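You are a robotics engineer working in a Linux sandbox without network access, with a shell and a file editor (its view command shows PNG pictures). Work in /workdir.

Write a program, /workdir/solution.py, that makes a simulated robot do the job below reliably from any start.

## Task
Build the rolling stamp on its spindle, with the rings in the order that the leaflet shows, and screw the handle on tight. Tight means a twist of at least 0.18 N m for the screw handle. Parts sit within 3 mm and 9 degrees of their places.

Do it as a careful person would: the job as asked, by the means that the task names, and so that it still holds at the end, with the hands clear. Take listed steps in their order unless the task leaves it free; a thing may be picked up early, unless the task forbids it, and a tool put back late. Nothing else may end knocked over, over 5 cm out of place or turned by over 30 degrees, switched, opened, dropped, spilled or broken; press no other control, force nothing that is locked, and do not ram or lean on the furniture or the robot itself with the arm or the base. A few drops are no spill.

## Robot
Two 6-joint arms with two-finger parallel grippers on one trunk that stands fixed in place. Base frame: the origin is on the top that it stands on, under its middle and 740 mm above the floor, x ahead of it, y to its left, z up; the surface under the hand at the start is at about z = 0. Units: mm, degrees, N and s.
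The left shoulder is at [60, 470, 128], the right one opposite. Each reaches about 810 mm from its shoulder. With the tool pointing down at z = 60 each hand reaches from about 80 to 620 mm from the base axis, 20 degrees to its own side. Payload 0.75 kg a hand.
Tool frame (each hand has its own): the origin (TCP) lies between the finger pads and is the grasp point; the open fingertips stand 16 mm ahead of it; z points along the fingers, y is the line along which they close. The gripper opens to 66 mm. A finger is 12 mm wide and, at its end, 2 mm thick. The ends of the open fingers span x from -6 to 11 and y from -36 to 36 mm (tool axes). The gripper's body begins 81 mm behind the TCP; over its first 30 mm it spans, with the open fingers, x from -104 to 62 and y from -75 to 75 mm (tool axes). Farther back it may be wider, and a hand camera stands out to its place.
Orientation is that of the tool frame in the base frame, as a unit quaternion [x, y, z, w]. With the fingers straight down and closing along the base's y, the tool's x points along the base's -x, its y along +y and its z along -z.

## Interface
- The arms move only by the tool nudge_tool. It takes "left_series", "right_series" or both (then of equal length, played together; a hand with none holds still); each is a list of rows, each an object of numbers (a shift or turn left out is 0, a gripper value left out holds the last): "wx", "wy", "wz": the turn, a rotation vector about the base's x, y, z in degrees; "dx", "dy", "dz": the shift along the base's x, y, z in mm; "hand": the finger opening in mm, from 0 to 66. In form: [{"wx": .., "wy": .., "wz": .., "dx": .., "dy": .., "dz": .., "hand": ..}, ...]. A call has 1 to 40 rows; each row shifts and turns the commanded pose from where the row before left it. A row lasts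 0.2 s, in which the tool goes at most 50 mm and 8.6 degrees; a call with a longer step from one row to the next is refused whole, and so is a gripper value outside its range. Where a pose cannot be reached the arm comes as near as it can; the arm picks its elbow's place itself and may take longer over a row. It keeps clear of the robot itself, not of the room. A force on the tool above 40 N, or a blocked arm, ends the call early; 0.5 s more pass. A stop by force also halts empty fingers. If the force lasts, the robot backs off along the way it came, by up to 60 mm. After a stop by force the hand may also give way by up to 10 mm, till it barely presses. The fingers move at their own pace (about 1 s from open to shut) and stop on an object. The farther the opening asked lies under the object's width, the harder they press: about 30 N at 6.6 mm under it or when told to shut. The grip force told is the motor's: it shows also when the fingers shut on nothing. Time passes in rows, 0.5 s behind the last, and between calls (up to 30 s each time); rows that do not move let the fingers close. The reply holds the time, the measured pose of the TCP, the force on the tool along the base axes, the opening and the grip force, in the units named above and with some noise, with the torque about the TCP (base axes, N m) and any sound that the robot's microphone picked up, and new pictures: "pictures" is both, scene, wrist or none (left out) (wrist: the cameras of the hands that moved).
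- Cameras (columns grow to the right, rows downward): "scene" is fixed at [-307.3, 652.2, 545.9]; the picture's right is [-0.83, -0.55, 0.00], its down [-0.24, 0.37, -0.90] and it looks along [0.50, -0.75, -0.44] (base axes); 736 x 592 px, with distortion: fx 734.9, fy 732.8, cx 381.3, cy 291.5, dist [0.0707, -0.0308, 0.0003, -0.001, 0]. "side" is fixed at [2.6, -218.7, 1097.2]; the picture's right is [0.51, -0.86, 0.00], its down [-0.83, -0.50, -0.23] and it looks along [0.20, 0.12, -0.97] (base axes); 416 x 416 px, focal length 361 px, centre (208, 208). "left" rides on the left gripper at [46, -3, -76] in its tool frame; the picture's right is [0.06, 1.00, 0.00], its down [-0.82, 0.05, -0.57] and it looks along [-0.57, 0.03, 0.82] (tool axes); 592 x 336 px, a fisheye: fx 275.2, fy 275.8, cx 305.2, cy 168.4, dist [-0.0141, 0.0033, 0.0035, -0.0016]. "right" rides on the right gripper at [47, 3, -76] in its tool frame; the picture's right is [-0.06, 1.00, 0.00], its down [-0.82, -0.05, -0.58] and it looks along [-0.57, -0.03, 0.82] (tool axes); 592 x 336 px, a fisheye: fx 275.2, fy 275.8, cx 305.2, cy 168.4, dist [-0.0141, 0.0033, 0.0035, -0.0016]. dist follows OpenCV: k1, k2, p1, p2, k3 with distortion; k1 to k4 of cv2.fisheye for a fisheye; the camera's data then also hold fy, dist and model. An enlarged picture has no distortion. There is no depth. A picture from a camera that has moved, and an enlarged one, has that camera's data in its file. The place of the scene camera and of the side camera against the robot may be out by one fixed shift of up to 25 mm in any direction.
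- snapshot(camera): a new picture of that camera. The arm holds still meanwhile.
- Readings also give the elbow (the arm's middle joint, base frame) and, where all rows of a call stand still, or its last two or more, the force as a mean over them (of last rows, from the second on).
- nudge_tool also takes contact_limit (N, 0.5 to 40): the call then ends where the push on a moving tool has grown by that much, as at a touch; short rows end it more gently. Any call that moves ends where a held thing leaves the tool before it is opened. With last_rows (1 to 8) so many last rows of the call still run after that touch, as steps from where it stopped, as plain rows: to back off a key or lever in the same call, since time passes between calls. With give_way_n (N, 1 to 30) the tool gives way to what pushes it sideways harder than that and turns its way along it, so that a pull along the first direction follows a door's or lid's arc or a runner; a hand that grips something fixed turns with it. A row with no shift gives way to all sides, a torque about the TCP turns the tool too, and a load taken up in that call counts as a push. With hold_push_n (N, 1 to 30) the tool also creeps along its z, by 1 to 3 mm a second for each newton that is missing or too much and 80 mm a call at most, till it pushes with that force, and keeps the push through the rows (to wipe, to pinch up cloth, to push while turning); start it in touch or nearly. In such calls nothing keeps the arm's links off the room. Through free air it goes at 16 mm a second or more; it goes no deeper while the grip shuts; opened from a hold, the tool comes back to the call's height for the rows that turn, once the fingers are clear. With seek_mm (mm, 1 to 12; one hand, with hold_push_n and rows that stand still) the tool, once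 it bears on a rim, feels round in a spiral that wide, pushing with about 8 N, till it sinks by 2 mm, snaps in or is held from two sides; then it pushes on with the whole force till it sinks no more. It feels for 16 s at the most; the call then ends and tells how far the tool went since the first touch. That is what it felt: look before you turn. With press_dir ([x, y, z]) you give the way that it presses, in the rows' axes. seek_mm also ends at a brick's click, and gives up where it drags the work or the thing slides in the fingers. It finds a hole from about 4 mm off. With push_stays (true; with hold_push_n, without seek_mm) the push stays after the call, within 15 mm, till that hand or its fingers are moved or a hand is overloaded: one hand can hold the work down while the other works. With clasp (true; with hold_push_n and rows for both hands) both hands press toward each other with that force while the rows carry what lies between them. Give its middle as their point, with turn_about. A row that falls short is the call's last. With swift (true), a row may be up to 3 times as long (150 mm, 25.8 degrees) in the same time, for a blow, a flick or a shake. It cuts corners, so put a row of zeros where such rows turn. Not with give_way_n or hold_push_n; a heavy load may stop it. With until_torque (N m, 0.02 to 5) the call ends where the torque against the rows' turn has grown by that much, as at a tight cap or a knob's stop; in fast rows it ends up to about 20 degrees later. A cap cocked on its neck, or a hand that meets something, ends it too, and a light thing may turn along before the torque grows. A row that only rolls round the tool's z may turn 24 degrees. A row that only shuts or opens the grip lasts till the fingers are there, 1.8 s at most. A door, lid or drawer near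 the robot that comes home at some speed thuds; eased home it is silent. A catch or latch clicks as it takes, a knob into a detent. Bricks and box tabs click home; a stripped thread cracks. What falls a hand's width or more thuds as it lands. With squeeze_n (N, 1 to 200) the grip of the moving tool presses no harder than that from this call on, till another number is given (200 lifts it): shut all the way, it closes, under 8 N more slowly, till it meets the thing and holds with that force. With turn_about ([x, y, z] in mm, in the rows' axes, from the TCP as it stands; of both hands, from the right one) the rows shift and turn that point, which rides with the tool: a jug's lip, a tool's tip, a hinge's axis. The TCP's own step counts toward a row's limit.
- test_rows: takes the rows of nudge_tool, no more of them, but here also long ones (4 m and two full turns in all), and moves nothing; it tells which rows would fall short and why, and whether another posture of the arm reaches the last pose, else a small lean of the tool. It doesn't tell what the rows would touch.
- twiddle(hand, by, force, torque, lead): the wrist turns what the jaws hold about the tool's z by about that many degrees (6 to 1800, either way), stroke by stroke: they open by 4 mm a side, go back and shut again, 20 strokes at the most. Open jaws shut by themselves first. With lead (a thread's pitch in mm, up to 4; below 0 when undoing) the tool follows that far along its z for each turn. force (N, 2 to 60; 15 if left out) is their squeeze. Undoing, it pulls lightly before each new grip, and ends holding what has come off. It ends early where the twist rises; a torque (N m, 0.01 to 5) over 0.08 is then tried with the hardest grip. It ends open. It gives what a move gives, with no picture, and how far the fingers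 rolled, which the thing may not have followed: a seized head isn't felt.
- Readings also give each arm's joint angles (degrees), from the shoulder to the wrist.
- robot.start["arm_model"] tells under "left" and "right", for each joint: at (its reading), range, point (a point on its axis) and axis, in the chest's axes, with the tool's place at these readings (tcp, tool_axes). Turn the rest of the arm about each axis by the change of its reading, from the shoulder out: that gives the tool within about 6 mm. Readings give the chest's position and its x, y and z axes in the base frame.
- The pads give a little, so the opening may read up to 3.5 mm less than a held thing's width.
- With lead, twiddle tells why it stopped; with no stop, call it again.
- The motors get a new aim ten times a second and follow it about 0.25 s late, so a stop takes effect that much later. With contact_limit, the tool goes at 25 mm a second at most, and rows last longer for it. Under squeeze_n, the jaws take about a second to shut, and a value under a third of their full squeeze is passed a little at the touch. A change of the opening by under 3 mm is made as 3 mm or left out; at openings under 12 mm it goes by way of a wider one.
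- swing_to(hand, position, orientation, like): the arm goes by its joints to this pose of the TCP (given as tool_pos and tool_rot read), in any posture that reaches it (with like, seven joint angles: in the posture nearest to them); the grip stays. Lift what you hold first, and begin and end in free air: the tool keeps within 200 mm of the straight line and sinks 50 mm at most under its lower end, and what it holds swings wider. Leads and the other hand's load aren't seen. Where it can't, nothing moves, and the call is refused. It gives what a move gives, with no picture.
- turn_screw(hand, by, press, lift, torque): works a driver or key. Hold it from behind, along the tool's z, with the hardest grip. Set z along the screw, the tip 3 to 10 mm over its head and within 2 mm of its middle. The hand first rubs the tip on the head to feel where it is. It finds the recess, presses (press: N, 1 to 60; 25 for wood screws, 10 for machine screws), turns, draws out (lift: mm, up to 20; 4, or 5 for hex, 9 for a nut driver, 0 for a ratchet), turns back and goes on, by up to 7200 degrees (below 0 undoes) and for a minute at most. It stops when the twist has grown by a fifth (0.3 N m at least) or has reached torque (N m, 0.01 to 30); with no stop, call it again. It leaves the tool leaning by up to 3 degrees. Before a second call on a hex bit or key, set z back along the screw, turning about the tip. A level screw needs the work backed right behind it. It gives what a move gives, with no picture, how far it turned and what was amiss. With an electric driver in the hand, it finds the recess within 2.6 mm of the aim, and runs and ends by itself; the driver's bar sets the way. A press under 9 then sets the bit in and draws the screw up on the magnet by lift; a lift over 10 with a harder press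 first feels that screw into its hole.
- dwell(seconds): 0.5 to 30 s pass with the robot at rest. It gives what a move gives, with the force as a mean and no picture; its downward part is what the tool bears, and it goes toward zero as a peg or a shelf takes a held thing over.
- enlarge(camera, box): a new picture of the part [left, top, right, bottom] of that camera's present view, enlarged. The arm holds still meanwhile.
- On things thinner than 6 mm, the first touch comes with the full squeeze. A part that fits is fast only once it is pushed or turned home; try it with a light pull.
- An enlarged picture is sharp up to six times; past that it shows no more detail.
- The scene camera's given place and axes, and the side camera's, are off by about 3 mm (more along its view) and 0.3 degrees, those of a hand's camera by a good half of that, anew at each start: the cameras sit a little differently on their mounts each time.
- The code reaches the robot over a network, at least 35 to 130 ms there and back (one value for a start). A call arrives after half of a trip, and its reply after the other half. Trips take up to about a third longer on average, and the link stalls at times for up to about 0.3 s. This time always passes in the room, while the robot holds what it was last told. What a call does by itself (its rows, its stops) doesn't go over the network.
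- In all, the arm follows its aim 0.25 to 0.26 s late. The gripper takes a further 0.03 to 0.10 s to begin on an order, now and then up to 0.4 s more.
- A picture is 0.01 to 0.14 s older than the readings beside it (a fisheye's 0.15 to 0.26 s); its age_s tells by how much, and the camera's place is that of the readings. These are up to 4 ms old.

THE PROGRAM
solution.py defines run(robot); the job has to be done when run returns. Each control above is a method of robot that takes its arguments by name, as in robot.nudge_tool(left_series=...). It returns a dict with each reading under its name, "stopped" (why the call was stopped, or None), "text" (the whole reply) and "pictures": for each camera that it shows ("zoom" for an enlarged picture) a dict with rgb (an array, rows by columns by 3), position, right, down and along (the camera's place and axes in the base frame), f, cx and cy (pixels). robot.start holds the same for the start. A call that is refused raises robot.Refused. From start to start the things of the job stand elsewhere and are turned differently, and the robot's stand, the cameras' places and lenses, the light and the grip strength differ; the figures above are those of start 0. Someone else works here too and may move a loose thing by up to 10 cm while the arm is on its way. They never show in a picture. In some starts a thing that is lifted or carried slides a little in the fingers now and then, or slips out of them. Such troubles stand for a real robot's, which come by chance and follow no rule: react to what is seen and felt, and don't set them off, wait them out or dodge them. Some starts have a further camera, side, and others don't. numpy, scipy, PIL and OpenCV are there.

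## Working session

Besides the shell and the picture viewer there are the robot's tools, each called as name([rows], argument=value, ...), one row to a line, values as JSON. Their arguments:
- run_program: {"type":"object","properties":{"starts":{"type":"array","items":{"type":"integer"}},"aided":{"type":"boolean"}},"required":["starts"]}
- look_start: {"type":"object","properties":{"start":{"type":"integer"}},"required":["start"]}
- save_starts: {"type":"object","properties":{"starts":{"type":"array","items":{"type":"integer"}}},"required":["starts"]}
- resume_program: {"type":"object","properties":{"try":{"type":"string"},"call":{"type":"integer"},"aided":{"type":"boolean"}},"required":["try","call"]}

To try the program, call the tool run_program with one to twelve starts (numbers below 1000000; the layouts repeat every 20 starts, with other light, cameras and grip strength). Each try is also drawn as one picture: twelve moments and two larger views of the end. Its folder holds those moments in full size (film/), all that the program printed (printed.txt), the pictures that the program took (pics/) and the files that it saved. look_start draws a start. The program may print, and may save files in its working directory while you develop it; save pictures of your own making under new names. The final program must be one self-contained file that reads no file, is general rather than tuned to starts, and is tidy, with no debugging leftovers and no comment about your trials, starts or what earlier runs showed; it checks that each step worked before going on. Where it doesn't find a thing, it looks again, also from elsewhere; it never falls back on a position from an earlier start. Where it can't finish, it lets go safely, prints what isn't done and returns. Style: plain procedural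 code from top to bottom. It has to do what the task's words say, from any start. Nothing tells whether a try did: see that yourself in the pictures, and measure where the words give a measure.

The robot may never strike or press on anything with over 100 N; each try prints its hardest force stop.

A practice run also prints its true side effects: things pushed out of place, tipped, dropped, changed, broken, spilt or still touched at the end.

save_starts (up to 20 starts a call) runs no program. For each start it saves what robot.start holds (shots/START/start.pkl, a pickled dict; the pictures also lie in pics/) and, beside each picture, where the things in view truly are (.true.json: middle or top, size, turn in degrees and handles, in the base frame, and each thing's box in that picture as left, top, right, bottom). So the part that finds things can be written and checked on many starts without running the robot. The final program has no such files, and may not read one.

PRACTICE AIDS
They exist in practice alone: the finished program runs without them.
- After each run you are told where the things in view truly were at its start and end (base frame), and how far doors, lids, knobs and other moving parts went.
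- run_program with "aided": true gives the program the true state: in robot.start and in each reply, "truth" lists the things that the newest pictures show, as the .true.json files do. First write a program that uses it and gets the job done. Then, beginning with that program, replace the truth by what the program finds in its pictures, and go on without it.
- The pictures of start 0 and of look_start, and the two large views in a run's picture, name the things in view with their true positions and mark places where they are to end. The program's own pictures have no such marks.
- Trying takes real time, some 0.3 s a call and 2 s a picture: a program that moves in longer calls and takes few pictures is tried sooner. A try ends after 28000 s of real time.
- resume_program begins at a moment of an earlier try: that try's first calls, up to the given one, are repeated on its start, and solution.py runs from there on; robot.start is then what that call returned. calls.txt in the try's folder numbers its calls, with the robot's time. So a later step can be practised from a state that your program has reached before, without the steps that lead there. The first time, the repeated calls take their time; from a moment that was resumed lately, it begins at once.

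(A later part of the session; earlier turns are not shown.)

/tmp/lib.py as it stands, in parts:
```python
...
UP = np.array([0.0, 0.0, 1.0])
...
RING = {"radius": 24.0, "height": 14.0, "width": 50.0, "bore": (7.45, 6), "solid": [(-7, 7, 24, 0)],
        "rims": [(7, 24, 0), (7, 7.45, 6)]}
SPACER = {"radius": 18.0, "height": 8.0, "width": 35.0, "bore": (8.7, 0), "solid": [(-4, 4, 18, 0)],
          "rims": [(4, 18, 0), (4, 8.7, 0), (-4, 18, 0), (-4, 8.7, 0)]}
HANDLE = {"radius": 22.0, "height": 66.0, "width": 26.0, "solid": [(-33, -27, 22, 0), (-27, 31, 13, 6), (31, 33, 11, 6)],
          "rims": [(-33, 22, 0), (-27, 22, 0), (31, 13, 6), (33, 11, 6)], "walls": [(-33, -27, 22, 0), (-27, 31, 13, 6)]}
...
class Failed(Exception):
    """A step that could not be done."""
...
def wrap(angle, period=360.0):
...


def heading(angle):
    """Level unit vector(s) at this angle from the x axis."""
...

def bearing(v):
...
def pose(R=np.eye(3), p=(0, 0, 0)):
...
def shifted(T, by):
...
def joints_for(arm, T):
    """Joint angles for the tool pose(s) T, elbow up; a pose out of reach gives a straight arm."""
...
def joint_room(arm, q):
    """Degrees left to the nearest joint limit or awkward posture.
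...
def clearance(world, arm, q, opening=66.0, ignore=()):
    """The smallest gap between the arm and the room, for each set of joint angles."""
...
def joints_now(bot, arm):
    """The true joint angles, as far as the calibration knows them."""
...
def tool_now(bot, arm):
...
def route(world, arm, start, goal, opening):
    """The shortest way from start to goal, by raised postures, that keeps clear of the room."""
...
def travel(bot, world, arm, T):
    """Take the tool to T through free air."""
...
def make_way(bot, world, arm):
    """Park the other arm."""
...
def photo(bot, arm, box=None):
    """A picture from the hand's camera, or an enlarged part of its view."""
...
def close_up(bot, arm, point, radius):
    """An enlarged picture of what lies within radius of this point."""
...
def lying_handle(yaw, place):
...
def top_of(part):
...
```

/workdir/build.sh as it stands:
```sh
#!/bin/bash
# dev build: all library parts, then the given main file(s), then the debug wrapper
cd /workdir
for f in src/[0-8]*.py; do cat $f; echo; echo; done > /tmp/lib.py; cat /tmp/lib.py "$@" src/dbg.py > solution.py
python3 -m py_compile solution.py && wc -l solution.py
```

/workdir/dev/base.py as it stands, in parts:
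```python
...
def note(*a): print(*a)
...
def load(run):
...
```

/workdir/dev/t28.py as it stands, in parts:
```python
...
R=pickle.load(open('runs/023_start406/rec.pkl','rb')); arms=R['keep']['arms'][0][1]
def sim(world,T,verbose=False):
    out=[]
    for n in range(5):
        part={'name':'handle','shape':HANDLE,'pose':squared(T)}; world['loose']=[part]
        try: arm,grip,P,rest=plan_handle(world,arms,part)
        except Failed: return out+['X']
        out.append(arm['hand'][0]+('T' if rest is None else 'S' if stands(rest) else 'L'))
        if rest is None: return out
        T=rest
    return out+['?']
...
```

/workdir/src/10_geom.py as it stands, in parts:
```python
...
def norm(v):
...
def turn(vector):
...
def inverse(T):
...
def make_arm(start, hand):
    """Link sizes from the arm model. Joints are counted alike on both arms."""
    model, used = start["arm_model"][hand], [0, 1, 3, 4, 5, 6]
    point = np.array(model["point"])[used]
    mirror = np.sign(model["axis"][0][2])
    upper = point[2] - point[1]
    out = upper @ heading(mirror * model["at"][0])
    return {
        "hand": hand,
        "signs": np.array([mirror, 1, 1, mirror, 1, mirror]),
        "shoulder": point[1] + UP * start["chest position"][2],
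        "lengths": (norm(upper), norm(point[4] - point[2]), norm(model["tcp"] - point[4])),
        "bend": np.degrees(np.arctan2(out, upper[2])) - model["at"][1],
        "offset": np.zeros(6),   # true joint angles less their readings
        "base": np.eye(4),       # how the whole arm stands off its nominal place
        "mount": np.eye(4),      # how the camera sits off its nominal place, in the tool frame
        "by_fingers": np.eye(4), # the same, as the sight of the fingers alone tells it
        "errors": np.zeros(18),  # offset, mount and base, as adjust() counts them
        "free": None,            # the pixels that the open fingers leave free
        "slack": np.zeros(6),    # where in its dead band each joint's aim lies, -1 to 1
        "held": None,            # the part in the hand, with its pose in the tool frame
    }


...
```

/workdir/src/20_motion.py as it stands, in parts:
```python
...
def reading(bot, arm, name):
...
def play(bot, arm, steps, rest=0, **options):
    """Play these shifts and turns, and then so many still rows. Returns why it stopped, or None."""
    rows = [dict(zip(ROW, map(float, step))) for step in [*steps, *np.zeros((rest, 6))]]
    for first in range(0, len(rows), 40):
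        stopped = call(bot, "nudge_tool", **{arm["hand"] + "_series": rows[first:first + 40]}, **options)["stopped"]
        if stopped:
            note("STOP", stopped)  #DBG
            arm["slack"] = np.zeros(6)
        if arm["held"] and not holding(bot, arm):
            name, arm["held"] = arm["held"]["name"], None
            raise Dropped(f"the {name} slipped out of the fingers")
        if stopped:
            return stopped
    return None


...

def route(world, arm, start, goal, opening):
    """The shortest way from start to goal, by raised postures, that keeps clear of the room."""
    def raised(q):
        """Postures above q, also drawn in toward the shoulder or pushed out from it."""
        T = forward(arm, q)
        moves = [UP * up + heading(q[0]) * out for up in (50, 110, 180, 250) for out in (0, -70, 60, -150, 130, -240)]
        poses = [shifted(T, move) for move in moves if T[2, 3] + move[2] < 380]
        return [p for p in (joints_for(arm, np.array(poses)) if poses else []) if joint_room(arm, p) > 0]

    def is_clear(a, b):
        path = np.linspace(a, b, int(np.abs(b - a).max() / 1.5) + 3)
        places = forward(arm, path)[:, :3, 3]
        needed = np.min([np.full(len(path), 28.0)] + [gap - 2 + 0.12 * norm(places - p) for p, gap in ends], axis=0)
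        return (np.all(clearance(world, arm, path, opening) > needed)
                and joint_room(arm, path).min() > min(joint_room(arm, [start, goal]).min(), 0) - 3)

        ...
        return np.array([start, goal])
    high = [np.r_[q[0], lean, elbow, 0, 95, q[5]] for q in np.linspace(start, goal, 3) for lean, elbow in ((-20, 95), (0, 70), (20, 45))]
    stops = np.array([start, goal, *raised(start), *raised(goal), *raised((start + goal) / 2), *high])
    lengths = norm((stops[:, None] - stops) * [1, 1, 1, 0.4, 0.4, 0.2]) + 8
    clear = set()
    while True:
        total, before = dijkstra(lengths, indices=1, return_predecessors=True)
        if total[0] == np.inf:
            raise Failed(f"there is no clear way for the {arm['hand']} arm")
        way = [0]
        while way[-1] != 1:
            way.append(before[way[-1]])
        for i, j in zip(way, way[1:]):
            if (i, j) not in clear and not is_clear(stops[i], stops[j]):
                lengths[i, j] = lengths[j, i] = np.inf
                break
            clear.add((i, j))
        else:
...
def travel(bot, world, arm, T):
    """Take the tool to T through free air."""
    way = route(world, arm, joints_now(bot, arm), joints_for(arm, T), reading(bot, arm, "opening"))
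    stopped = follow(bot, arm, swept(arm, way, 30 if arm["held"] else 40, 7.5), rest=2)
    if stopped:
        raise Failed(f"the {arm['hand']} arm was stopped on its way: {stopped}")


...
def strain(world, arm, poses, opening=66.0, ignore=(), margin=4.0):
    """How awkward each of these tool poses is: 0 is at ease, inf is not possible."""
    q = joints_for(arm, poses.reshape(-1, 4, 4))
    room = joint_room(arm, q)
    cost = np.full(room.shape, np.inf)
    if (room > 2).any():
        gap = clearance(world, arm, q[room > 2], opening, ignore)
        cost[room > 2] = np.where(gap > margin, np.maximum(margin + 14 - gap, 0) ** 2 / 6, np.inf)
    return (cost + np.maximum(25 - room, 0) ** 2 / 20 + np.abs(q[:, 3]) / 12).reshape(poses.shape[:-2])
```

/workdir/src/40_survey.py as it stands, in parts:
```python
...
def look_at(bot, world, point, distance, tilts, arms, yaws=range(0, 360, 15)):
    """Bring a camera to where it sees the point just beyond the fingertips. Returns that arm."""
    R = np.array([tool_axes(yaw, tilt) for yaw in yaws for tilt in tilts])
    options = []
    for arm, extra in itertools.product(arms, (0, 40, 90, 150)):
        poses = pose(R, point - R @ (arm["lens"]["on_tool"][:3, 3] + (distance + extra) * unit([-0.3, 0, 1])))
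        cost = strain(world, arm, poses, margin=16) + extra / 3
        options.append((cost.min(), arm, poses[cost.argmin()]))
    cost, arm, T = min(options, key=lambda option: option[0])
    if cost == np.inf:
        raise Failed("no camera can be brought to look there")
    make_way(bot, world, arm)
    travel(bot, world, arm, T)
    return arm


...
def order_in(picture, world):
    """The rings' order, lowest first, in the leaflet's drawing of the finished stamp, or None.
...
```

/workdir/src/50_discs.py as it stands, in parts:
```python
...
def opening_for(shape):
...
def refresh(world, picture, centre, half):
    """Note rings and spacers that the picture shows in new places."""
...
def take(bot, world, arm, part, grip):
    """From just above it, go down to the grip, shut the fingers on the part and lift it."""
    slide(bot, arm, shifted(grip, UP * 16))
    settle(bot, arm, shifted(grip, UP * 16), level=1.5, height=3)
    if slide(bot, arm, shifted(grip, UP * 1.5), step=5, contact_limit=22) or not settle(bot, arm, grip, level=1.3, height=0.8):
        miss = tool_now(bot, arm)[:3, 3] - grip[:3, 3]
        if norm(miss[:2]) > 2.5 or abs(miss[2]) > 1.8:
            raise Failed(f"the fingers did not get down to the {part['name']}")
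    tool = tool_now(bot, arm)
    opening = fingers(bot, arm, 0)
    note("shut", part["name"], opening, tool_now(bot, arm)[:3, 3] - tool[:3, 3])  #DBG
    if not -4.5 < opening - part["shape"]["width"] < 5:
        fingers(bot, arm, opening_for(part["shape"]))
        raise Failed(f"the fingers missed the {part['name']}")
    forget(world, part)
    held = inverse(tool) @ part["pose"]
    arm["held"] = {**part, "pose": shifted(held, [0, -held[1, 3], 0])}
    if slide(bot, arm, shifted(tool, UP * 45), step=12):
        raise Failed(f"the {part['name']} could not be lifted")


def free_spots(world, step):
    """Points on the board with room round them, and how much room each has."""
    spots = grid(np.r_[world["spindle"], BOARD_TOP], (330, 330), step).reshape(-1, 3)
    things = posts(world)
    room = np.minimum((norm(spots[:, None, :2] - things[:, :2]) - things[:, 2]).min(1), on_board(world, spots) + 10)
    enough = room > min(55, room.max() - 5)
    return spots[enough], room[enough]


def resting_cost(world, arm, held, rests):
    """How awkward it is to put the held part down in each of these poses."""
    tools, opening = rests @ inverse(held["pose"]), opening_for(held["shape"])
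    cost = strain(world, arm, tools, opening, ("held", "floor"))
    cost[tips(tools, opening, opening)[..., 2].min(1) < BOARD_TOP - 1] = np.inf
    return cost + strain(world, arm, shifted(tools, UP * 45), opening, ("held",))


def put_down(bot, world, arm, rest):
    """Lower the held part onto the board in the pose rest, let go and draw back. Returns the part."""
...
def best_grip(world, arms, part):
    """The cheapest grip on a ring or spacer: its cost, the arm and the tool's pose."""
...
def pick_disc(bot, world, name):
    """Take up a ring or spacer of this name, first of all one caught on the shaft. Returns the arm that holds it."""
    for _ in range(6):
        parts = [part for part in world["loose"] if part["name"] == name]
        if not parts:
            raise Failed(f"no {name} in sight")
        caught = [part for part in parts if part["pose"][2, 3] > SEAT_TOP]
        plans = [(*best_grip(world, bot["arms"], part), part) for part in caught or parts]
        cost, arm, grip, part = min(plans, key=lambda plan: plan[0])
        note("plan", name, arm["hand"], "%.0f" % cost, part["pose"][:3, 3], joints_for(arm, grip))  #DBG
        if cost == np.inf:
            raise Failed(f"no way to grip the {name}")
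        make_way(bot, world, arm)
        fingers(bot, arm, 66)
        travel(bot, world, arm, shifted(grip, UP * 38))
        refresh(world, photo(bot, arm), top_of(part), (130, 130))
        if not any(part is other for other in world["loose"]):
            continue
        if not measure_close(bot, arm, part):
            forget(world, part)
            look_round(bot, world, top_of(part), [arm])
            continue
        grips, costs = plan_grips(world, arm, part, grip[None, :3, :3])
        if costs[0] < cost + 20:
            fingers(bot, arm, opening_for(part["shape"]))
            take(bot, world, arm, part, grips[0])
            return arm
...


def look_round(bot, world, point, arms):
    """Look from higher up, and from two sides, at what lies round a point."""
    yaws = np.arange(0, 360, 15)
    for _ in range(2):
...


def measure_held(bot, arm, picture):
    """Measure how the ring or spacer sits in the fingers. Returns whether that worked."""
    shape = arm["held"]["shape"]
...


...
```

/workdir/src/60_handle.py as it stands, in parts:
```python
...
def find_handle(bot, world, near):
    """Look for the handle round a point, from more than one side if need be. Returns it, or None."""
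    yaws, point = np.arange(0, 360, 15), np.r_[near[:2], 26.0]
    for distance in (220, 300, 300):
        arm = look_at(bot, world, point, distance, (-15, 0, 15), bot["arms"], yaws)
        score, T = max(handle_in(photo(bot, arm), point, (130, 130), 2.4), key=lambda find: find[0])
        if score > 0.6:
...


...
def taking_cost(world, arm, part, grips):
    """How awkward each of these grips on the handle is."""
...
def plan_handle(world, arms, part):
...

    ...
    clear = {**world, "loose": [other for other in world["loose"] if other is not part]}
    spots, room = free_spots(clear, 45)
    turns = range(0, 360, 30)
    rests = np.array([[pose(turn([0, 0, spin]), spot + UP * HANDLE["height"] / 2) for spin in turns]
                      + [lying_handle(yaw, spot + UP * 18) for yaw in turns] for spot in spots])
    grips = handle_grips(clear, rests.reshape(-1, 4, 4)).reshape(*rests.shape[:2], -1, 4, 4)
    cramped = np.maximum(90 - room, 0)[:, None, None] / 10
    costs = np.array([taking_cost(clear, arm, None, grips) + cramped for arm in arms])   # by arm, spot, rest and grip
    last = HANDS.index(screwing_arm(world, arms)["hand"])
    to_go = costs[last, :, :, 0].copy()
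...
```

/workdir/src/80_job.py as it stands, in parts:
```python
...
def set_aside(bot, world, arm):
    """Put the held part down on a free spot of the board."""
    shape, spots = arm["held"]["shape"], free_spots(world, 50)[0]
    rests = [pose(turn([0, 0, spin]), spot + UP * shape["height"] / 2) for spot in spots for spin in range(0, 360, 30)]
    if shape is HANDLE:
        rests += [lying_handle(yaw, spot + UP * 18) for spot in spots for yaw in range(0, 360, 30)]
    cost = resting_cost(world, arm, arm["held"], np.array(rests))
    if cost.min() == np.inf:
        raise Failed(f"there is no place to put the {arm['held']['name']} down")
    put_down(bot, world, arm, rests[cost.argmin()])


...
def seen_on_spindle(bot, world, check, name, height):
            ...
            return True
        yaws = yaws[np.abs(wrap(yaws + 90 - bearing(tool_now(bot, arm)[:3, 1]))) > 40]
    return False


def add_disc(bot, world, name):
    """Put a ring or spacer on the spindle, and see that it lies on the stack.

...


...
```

run_program(starts=[421,426,433])

```text
start 421: the program ran to its end; ended at 1123 s after 635 calls; force stops 0; side effects: none; picture: runs/025_start421/film.png
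truly, at the start (base frame, mm): red stamp ring middle [235.0, 205.0, 16.0], turned -90.0 degrees; white spacer middle [155.0, -170.0, 13.0], turned 90.0 degrees; blue stamp ring middle [155.0, 110.0, 16.0], turned -73.0 degrees; white spacer middle [141.0, -266.0, 13.0], turned 67.0 degrees; yellow stamp ring middle [357.0, 259.0, 16.0], turned 19.0 degrees; white spacer middle [48.0, -143.0, 4.0], turned -133.0 degrees; green stamp ring middle [235.0, 110.0, 16.0], turned -39.0 degrees; white spacer middle [235.0, -265.0, 13.0], turned 90.0 degrees; orange stamp ring middle [153.0, 261.0, 16.0], turned -105.0 degrees; white spacer middle [389.0, -206.0, 13.0], turned 45.0 degrees; purple stamp ring middle [379.0, -127.0, 16.0], turned 122.0 degrees; screw handle middle [252.0, -370.0, 23.0], turned -57.0 degrees; stamp spindle middle [225.0, -30.0, 114.0], turned -90.0 degrees; rolling stamp work board middle [265.0, -30.0, 25.0], turned -90.0 degrees; rolling stamp leaflet middle [540.0, -30.0, 133.0], turned -90.0 degrees
truly, at the end (base frame, mm): red stamp ring middle [225.0, -31.0, 86.0], turned 87.0 degrees; white spacer middle [225.0, -31.0, 141.0], turned -153.0 degrees; blue stamp ring middle [225.0, -30.0, 108.0], turned 147.0 degrees; white spacer middle [226.0, -31.0, 163.0], turned -178.0 degrees; yellow stamp ring middle [225.0, -30.0, 130.0], turned 90.0 degrees; white spacer middle [225.0, -31.0, 97.0], turned -131.0 degrees; green stamp ring middle [225.0, -30.0, 152.0], turned 86.0 degrees; white spacer middle [225.0, -31.0, 185.0], turned -122.0 degrees; orange stamp ring middle [225.0, -31.0, 174.0], turned 146.0 degrees; white spacer middle [225.0, -31.0, 119.0], turned -158.0 degrees; purple stamp ring middle [226.0, -30.0, 196.0], turned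 -94.0 degrees; screw handle middle [225.0, -30.0, 236.0], turned 57.0 degrees
test drop red
The red slipped out of the fingers over the spindle.
Trouble: the red is not seen on the stack.
The red is caught on the shaft, and is taken off again.
test drop red
The red slipped out of the fingers over the spindle.
Trouble: the red is not seen on the stack.
The red is caught on the shaft, and is taken off again.
test drop spacer
The spacer slipped out of the fingers over the spindle.
test drop yellow
The yellow slipped out of the fingers over the spindle.
The handle is tight, with 0.36 N m.
The stamp is built.

start 426: the program ran to its end; ended at 946 s after 549 calls; force stops 0; side effects: none; picture: runs/025_start426/film.png
truly, at the start (base frame, mm): red stamp ring middle [335.0, 255.0, 16.0], turned -90.0 degrees; white spacer middle [255.0, -120.0, 13.0], turned 90.0 degrees; blue stamp ring middle [266.0, 329.0, 16.0], turned -19.0 degrees; white spacer middle [161.0, -218.0, 4.0], turned 39.0 degrees; yellow stamp ring middle [424.0, 317.0, 16.0], turned -14.0 degrees; white spacer middle [335.0, -120.0, 13.0], turned 90.0 degrees; green stamp ring middle [335.0, 160.0, 16.0], turned -39.0 degrees; white spacer middle [365.0, -246.0, 13.0], turned 46.0 degrees; orange stamp ring middle [132.0, 306.0, 7.0], turned 116.0 degrees; white spacer middle [476.0, 62.0, 13.0], turned 130.0 degrees; purple stamp ring middle [467.0, 162.0, 16.0], turned 102.0 degrees; screw handle middle [442.0, -243.0, 27.0], turned -91.0 degrees; stamp spindle middle [325.0, 20.0, 114.0], turned -90.0 degrees; rolling stamp work board middle [365.0, 20.0, 25.0], turned -90.0 degrees; rolling stamp leaflet middle [641.0, -52.0, 133.0], turned -89.0 degrees
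truly, at the end (base frame, mm): red stamp ring middle [325.0, 20.0, 86.0], turned 145.0 degrees; white spacer middle [325.0, 20.0, 163.0], turned 159.0 degrees; blue stamp ring middle [325.0, 20.0, 108.0], turned -154.0 degrees; white spacer middle [325.0, 20.0, 119.0], turned -120.0 degrees; yellow stamp ring middle [325.0, 20.0, 130.0], turned 87.0 degrees; white spacer middle [326.0, 19.0, 97.0], turned 83.0 degrees; green stamp ring middle [325.0, 20.0, 152.0], turned 86.0 degrees; white spacer middle [325.0, 20.0, 185.0], turned 141.0 degrees; orange stamp ring middle [325.0, 20.0, 174.0], turned -155.0 degrees; white spacer middle [325.0, 20.0, 141.0], turned 85.0 degrees; purple stamp ring middle [325.0, 20.0, 196.0], turned -32.0 degrees; screw handle middle [325.0, 20.0, 236.0], turned -22.0 degrees
test drop red
The red slipped out of the fingers over the spindle.
Trouble: no camera can be brought to look there.
test drop spacer
The spacer slipped out of the fingers over the spindle.
test drop spacer
The spacer slipped out of the fingers over the spindle.
test drop purple
The purple slipped out of the fingers over the spindle.
The handle is tight, with 0.36 N m.
The stamp is built.

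start 433: the program ran to its end; ended at 1558 s after 921 calls; force stops 0; side effects: none; picture: runs/025_start433/film.png
truly, at the start (base frame, mm): red stamp ring middle [335.0, 155.0, 16.0], turned -90.0 degrees; white spacer middle [255.0, -220.0, 13.0], turned 90.0 degrees; blue stamp ring middle [255.0, 60.0, 16.0], turned -73.0 degrees; white spacer middle [113.0, -257.0, 4.0], turned 153.0 degrees; yellow stamp ring middle [493.0, 153.0, 16.0], turned 13.0 degrees; white spacer middle [335.0, -220.0, 13.0], turned 90.0 degrees; green stamp ring middle [335.0, 60.0, 16.0], turned -39.0 degrees; white spacer middle [340.0, -348.0, 13.0], turned -53.0 degrees; orange stamp ring middle [233.0, 217.0, 16.0], turned -168.0 degrees; white spacer middle [501.0, 53.0, 13.0], turned 144.0 degrees; purple stamp ring middle [488.0, -63.0, 16.0], turned 67.0 degrees; screw handle middle [419.0, -366.0, 27.0], turned -85.0 degrees; stamp spindle middle [325.0, -80.0, 114.0], turned -90.0 degrees; rolling stamp work board middle [365.0, -80.0, 25.0], turned -90.0 degrees; rolling stamp leaflet middle [645.0, -93.0, 133.0], turned -89.0 degrees
truly, at the end (base frame, mm): red stamp ring middle [325.0, -80.0, 86.0], turned 30.0 degrees; white spacer middle [326.0, -80.0, 119.0], turned -161.0 degrees; blue stamp ring middle [325.0, -80.0, 108.0], turned -29.0 degrees; white spacer middle [325.0, -80.0, 162.0], turned 14.0 degrees; yellow stamp ring middle [325.0, -80.0, 130.0], turned -90.0 degrees; white spacer middle [325.0, -79.0, 97.0], turned 156.0 degrees; green stamp ring middle [325.0, -80.0, 151.0], turned -30.0 degrees; white spacer middle [326.0, -80.0, 140.0], turned -162.0 degrees; orange stamp ring middle [326.0, -80.0, 173.0],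 turned -90.0 degrees; white spacer middle [344.0, 41.0, 13.0], turned 78.0 degrees; purple stamp ring middle [488.0, -63.0, 16.0], turned 67.0 degrees; screw handle middle [419.0, -366.0, 27.0], turned -85.0 degrees; stamp spindle middle [325.0, -80.0, 114.0], turned -90.0 degrees; rolling stamp work board middle [365.0, -80.0, 25.0], turned -90.0 degrees
test drop red
The red slipped out of the fingers over the spindle.
Trouble: the red is not seen on the stack.
The red is caught on the shaft, and is taken off again.
test drop red
The red slipped out of the fingers over the spindle.
Trouble: the red is not seen on the stack.
The red is caught on the shaft, and is taken off again.
test drop spacer
The spacer slipped out of the fingers over the spindle.
Trouble: the spacer is not seen on the stack.
The spacer is caught on the shaft, and is taken off again.
test drop spacer
The spacer slipped out of the fingers over the spindle.
Trouble: the spacer sits badly in the fingers.
Trouble: there is no clear way for the right arm.
Trouble: there is no clear way for the right arm.
Trouble: there is no clear way for the right arm.
Trouble: there is no clear way for the right arm.
Trouble: there is no clear way for the right arm.
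Not done (six tries failed). Still to go on the spindle: spacer, purple, handle.
```

```bash
cd /workdir && grep -nE -B5 -A1 "TROUBLE no camera" runs/025_start426/log.txt | cut -c1-230; echo; grep -nE -B12 "sits badly" runs/025_start433/log.txt | cut -c1-200;  grep -nE -A14 "sits badly" runs/025_start433/log.txt | cut -c1-330 | grep -v adjust; grep -h caught runs/025*/log.txt | cut -c1-200
```

```text
20-  71  132.0 DROP red [-1.97 -1.04 -0.  ] 17.044894264186603
21-  74  136.1 TROUBLE slipped over the spindle
22-  77  139.7 seated red 0.70 [0.71 0.02 0.22] 0.1274280131109917 [  5.05   0.62 119.29]
23-  77  139.7 plan spacer left 1 [ 256.28 -120.22   12.93] [-71.12  40.51  71.76  -2.84  37.63   5.73]
24-  81  144.4 close spacer 0.00 [ 0.01 -0.59 -0.23] 12.696677264773685 1.9777128335795475
25:  81  144.4 TROUBLE no camera can be brought to look there
26- 127  227.7 stand [325.51  20.34   0.42] 0.6264705882352941

168- 581  903.4 plan spacer left 12 [496.92  54.02  12.57] [-52.66  39.91  78.04  43.91  40.67 -73.9 ]
169- 585  907.7 close spacer 0.99 [1.75 1.15 0.73] 13.294238688734739 0.272471842454302
170- 589  911.6    settled 2 [-0.14  0.5  -2.  ]
171- 592  914.7    settled 2 [-0.94 -0.74 -0.7 ]
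172- 593  916.4 shut spacer 33.8 [ 1.69  1.01 -0.09]
173- 596  922.7 held 0.98 [ 0.38 -0.43  0.38] [-0.11 -0.29  0.09]
174- 596  922.7 tip 0.72 [ 0.27 -0.22  0.02] [ 0.05  0.15 -0.14]
175- 601  927.4    settled 4 [ 0.03 -0.49 -1.03]
176- 605  931.2    unsettled [1.81 2.36 4.57]
177- 607  934.7 down spacer 22.5 of 32.5 (34.0) [-0.56  0.73] [-4.2, 10.9, 2.6] 33.4
178- 610  938.4 held 0.93 [-0.61  0.47 -0.91] [  2.43 -19.31  -1.9 ]
179- 610  938.4 tip 0.68 [ 0.52 -0.56  0.03] [ 0.02  0.12 -0.17]
180: 610  938.4 TROUBLE the spacer sits badly in the fingers
180: 610  938.4 TROUBLE the spacer sits badly in the fingers
181- 614  946.0    settled 1 [-0.38 -0.9  -0.4 ]
182- 661 1028.7 stand [321.4  -78.86   0.11] 0.5848880597014925
183- 661 1028.7 stock [('spacer', [340.0, 42.0, 13.0], 0), ('purple', [485.0, -62.0, 16.0], 1)]
184- 661 1028.7 handle spots [array([ 423., -379.,   24.]), array([ 63., 347.,  24.]), array([ 360., -136.,   24.])] 0.96363634
185- 664 1043.8 handle 0.95 2.12 [ 415.19 -365.29   28.56] -175.0 95.3
186- 666 1049.3 seated spacer 0.07 [0.03 0.11 0.14] 0.3685613187854594 [ 21.44   0.81 177.15]
187- 669 1056.1 seated spacer 0.12 [-0.07  0.22 -0.59] 0.6753802871126113 [ 28.26   0.78 139.42]
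188- 672 1062.9 caught []
189- 675 1069.7 caught []
190- 675 1069.7 plan spacer right 6 [339.81  41.79  12.77] [ 70.97  46.    61.77 -31.35  65.14  82.66]
191- 677 1074.5 TROUBLE there is no clear way for the right arm
192- 721 1147.6 stand [321.24 -78.96   0.25] 0.5960365853658537
193- 721 1147.6 stock [('spacer', [340.0, 42.0, 13.0], 1), ('purple', [485.0, -62.0, 15.0], 1)]
194- 721 1147.6 handle spots [array([ 420., -367.,   24.]), array([219.,  89.,  24.]), array([123., 374.,  24.])] 0.92320997
 131  276.3 caught [('red', np.float64(0.97), array([ 1.55,  0.  , -8.32]), np.float64(2.0))]
 213  429.1 caught [('red', np.float64(0.99), array([ 1.27, -0.26, -8.25]), np.float64(3.0))]
 140  261.4 caught [('red', np.float64(0.97), array([-1.6 ,  1.08, -8.41]), np.float64(4.0))]
 216  400.0 caught [('red', np.float64(0.99), array([-0.6 , -0.73, -8.36]), np.float64(7.0))]
 328  583.6 caught [('spacer', np.float64(0.93), array([ -1.81,   1.09, -17.06]), np.float64(23.0))]
 672 1062.9 caught []
 675 1069.7 caught []
 732 1182.7 caught []
 735 1189.5 caught []
 792 1299.8 caught []
 795 1306.6 caught []
 852 1420.1 caught []
 855 1426.9 caught []
 912 1542.9 caught []
 915 1549.8 caught []
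```

```bash
cd /workdir && cat > dev/t30.py <<'EOF'
exec(open('/workdir/dev/base.py').read())
R=pickle.load(open('runs/025_start433/rec.pkl','rb')); arms=R['keep']['arms'][0][1]
sp={'name':'spacer','shape':SPACER,'pose':pose(p=(339.8,41.8,12.8))}
world={'spindle':np.array([321.4,-78.86]),'yaw':0.,'leaflet':(-13.,218),'top':181.,'loose':[sp,{'name':'purple','shape':RING,'pose':pose(p=(485,-62,16))},{'name':'handle','shape':HANDLE,'pose':lying_handle(-175,np.array([415,-365,28.]))}]}
c,arm,g=best_grip(world,arms,sp); print(c,arm['hand'],joints_for(arm,g))
bot={'reply':R['rec'][676][2],'arms':arms}
q0=joints_now(bot,arm); print(q0,clearance(world,arm,q0))
goal=joints_for(arm,shifted(g,UP*38)); print(goal,clearance(world,arm,goal))
for up in (0,25,50,110,180,250):
    print(up,[ (float(clearance(world,arm,q)[0].round()),float(joint_room(arm,q).round())) for out in (0,-70,60,-150,130,-240) for q in [joints_for(arm,shifted(g,UP*(38+up)+heading(goal[0])*out))]])
try: print(route(world,arm,q0,goal,66.))
except Failed as e: print(e)
for a in arms: print(best_grip(world,[a],sp)[0])
EOF
python3 dev/t30.py
```

```text
5.760953487598984 right [ 70.97  46.    61.76 -31.34  65.14  82.66]
[ 11.99  -9.16  86.28  -0.76 103.66  -0.  ] [246.26]
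[ 70.97  43.54  58.86 -30.2   69.75  79.68] [23.66]
0 [(24.0, 22.0), (-19.0, 37.0), (34.0, -13.0), (-14.0, 39.0), (24.0, -13.0), (43.0, 34.0)]
25 [(24.0, 24.0), (-19.0, 39.0), (58.0, -13.0), (-3.0, 43.0), (45.0, -13.0), (55.0, 27.0)]
50 [(24.0, 24.0), (-19.0, 40.0), (59.0, -13.0), (2.0, 46.0), (60.0, -13.0), (55.0, 21.0)]
110 [(36.0, 16.0), (-11.0, 43.0), (52.0, -13.0), (2.0, 51.0), (56.0, -13.0), (58.0, 10.0)]
180 [(61.0, -13.0), (20.0, 34.0), (56.0, -13.0), (28.0, 42.0), (56.0, -13.0), (82.0, 5.0)]
250 [(73.0, -13.0), (88.0, 9.0), (65.0, -13.0), (91.0, 30.0), (61.0, -13.0), (120.0, 7.0)]
there is no clear way for the right arm
11.55516025696531
5.760953487598984
```

```bash
cd /workdir && python3 - <<'EOF'
def sub(f,a,b,n=1):
    s=open(f).read(); assert s.count(a)==n,(f,a,s.count(a)); open(f,'w').write(s.replace(a,b))
f='src/20_motion.py'
sub(f,'''def route(world, arm, start, goal, opening):
    """The shortest way from start to goal, by raised postures, that keeps clear of the room."""''','''def route(world, arm, start, goal, opening, margin):
    """The shortest way from start to goal, by raised postures, that keeps this margin from the room, or None."""''')
sub(f,'np.full(len(path), 28.0)','np.full(len(path), margin)')
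sub(f,'''            raise Failed(f"there is no clear way for the {arm['hand']} arm")
        way = [0]''','''            return None
        way = [0]''')
sub(f,'''    way = route(world, arm, joints_now(bot, arm), joints_for(arm, T), reading(bot, arm, "opening"))
''','''    for margin in (28.0, 14.0):
        way = route(world, arm, joints_now(bot, arm), joints_for(arm, T), reading(bot, arm, "opening"), margin)
        if way is not None:
            break
        note("NARROW", margin)  #DBG
    else:
        arm["shunned"].append(joints_for(arm, T))
        raise Failed(f"there is no clear way for the {arm['hand']} arm")
''')
sub(f,'''    return (cost + np.maximum(25 - room''','''    for posture in arm["shunned"]:
        cost += 60 * np.exp(-(norm(q - posture) / 30) ** 2)
    return (cost + np.maximum(25 - room''')
sub('src/10_geom.py','''        "held": None,            # the part in the hand, with its pose in the tool frame
''','''        "held": None,            # the part in the hand, with its pose in the tool frame
        "shunned": [],           # postures that could not be reached, or in which a grip failed
''')
f='src/50_discs.py'
sub(f,'''            raise Failed(f"the fingers did not get down''','''            arm["shunned"].append(joints_for(arm, grip))
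            raise Failed(f"the fingers did not get down''')
sub(f,'''        raise Failed(f"the fingers missed the {part['name']}")''','''        arm["shunned"].append(joints_for(arm, grip))
        raise Failed(f"the fingers missed the {part['name']}")''')
sub(f,'look_round(bot, world, top_of(part), [arm])','look_round(bot, world, top_of(part))')
sub(f,'def look_round(bot, world, point, arms):','def look_round(bot, world, point):')
sub(f,'''    """Points on the board with room round them, and how much room each has."""''','''    """Points on the board with room round them, and a cost for how cramped each is."""''')
sub(f,'return spots[enough], room[enough]','return spots[enough], np.maximum(90 - room[enough], 0) / 5')
f='src/60_handle.py'
sub(f,'spots, room = free_spots(clear, 45)','spots, cramped = free_spots(clear, 45)')
sub(f,'''    cramped = np.maximum(90 - room, 0)[:, None, None] / 10
    costs = np.array([taking_cost(clear, arm, None, grips) + cramped for arm in arms])   # by arm, spot, rest and grip
''','''    costs = np.array([taking_cost(clear, arm, None, grips) for arm in arms])   # by arm, spot, rest and grip
    costs += cramped[:, None, None] / 2
''')
f='src/80_job.py'
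sub(f,'''    shape, spots = arm["held"]["shape"], free_spots(world, 50)[0]
    rests = [pose(turn([0, 0, spin]), spot + UP * shape["height"] / 2) for spot in spots for spin in range(0, 360, 30)]
    if shape is HANDLE:
        rests += [lying_handle(yaw, spot + UP * 18) for spot in spots for yaw in range(0, 360, 30)]
    cost = resting_cost(world, arm, arm["held"], np.array(rests))
    if cost.min() == np.inf:
        raise Failed(f"there is no place to put the {arm['held']['name']} down")
    put_down(bot, world, arm, rests[cost.argmin()])
''','''    spots, cramped = free_spots(world, 50)
    rests = rests_on(spots, arm["held"]["shape"])
    cost = resting_cost(world, arm, rests.reshape(-1, 4, 4)) + 2 * np.repeat(cramped, rests.shape[1])
    if cost.min() == np.inf:
        raise Failed(f"there is no place to put the {arm['held']['name']} down")
    put_down(bot, world, arm, rests.reshape(-1, 4, 4)[cost.argmin()])
''')
f='src/50_discs.py'
sub(f,'''def resting_cost(world, arm, held, rests):
    """How awkward it is to put the held part down in each of these poses."""
    tools, opening = rests @ inverse(held["pose"]), opening_for(held["shape"])
''','''def rests_on(spots, shape):
    """For each spot, twelve poses of a part that stands there and, for the handle, twelve more of it lying."""
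    turns = range(0, 360, 30)
    ways = [pose(turn([0, 0, spin]), UP * shape["height"] / 2) for spin in turns]
    if shape is HANDLE:
        ways += [lying_handle(yaw, UP * 18) for yaw in turns]
    return pose(p=np.zeros(3))[None] * 0 + np.array([shifted(np.array(ways), spot) for spot in spots])


def resting_cost(world, arm, rests):
    """How awkward it is to put the held part down in each of these poses."""
    tools, opening = rests @ inverse(arm["held"]["pose"]), opening_for(arm["held"]["shape"])
''')
sub(f,'pose(p=np.zeros(3))[None] * 0 + ','')
sub('src/60_handle.py','''    turns = range(0, 360, 30)
    rests = np.array([[pose(turn([0, 0, spin]), spot + UP * HANDLE["height"] / 2) for spin in turns]
                      + [lying_handle(yaw, spot + UP * 18) for yaw in turns] for spot in spots])
''','''    rests = rests_on(spots, HANDLE)
''')
EOF
grep -n "look_at(" src/*.py | cut -c1-190
```

```text
src/40_survey.py:217:def look_at(bot, world, point, distance, tilts, arms, yaws=range(0, 360, 15)):
src/40_survey.py:283:        arm = look_at(bot, world, point, distance, (35, 45), bot["arms"], world["yaw"] + np.arange(-40, 41, 10))
src/50_discs.py:203:        arm = look_at(bot, world, point, 300, (-15, 0), arms, yaws)
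src/60_handle.py:15:        arm = look_at(bot, world, point, distance, (-15, 0, 15), bot["arms"], yaws)
src/80_job.py:50:        arm = look_at(bot, world, np.r_[world["spindle"], height], 170, (25, 40), bot["arms"], yaws)
```

```bash
cd /workdir && python3 - <<'EOF'
def sub(f,a,b,n=1):
    s=open(f).read(); assert s.count(a)==n,(f,a,s.count(a)); open(f,'w').write(s.replace(a,b))
f='src/40_survey.py'
sub(f,'''def look_at(bot, world, point, distance, tilts, arms, yaws=range(0, 360, 15)):
    """Bring a camera to where it sees the point just beyond the fingertips. Returns that arm."""''','''def look_at(bot, world, point, distance, tilts, yaws):
    """Bring a camera to where it sees the point just beyond the fingertips. Returns that arm, or None."""''')
sub(f,'itertools.product(arms, (0, 40, 90, 150))','itertools.product(bot["arms"], (0, 40, 90, 150))')
sub(f,'''        raise Failed("no camera can be brought to look there")
    make_way(bot, world, arm)
    travel(bot, world, arm, T)
    return arm
''','''        return None
    make_way(bot, world, arm)
    travel(bot, world, arm, T)
    return arm


def looks_at(bot, world, point, distances, tilts):
    """Look at a point from these distances, each time from another side. Yields the arm that looks."""
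    yaws = np.arange(0, 360, 15)
    for distance in distances:
        arm = look_at(bot, world, point, distance, tilts, yaws)
        if arm:
            yaws = yaws[np.abs(wrap(yaws + 90 - bearing(tool_now(bot, arm)[:3, 1]))) > 45]
            yield arm
''')
sub(f,'''(35, 45), bot["arms"], world["yaw"] + np.arange(-40, 41, 10))
        order = order_in(close_up(bot, arm, point, 130), world)
''','''(35, 45), world["yaw"] + np.arange(-40, 41, 10))
        order = order_in(close_up(bot, arm, point, 130), world) if arm else None
''')
f='src/50_discs.py'
s=open(f).read(); a=s.index('def look_round('); b=s.index('def measure_held(')
open(f,'w').write(s[:a]+s[b:])
sub(f,'''            look_round(bot, world, top_of(part))
''','''            for looker in looks_at(bot, world, top_of(part), (300, 300), (-15, 0)):
                refresh(world, photo(bot, looker), top_of(part), (200, 200))
''')
f='src/60_handle.py'
sub(f,'''    yaws, point = np.arange(0, 360, 15), np.r_[near[:2], 26.0]
    for distance in (220, 300, 300):
        arm = look_at(bot, world, point, distance, (-15, 0, 15), bot["arms"], yaws)
''','''    point = np.r_[near[:2], 26.0]
    for arm in looks_at(bot, world, point, (220, 300, 300), (-15, 0, 15)):
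''')
sub(f,'''        yaws = yaws[np.abs(wrap(yaws + 90 - bearing(tool_now(bot, arm)[:3, 1]))) > 40]
''','')
f='src/80_job.py'
s=open(f).read(); a=s.index('    yaws = np.arange(0, 360, 15)'); b=s.index('def add_disc(')
open(f,'w').write(s[:a]+'''    point = np.r_[world["spindle"], height]
    return any(check(bot, world, arm, name) for arm in looks_at(bot, world, point, (170, 170), (25, 40)))


'''+s[b:])
EOF
sed -i 's/^sp={/for a in arms: a["shunned"]=[]\nsp={/; s/route(world,arm,q0,goal,66.)/route(world,arm,q0,goal,66.,14.)/' dev/t30.py; python3 dev/t30.py | tail -7; sed -i "s/^def sim(/for a in arms: a['shunned']=[]\ndef sim(/" dev/t28.py; python3 dev/t28.py | head -4; grep -n "look_at(" src/*.py | wc -l; python3 -m pyflakes --version
```

```text
180 [(61.0, -13.0), (20.0, 34.0), (56.0, -13.0), (28.0, 42.0), (56.0, -13.0), (82.0, 5.0)]
250 [(73.0, -13.0), (88.0, 9.0), (65.0, -13.0), (91.0, 30.0), (61.0, -13.0), (120.0, 7.0)]
[[ 11.99  -9.16  86.28  -0.76 103.66  -0.  ]
 [ 70.97  20.    45.     0.    95.    79.68]
 [ 70.97  43.54  58.86 -30.2   69.75  79.68]]
11.55516025696531
5.760953487598984
0 ['rS', 'lT'] [('86', 9, [345.0, 5.0]), ('0', 0, None)] 2.1
1 ['rL', 'rS', 'rT'] [('91', 16, [345.0, -270.0]), ('47', 9, [300.0, -225.0]), ('0', 0, None)] 3.0
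2 ['rS', 'lT'] [('51', 4, [345.0, 95.0]), ('0', 0, None)] 1.9
3 ['rS', 'lT'] [('55', 4, [345.0, 95.0]), ('0', 0, None)] 1.9
3
python3.13: No module named pyflakes
```

```bash
cd /workdir && cp -r src bak/src_026 && ./build.sh src/90_main.py
```

```text
1911 solution.py
```

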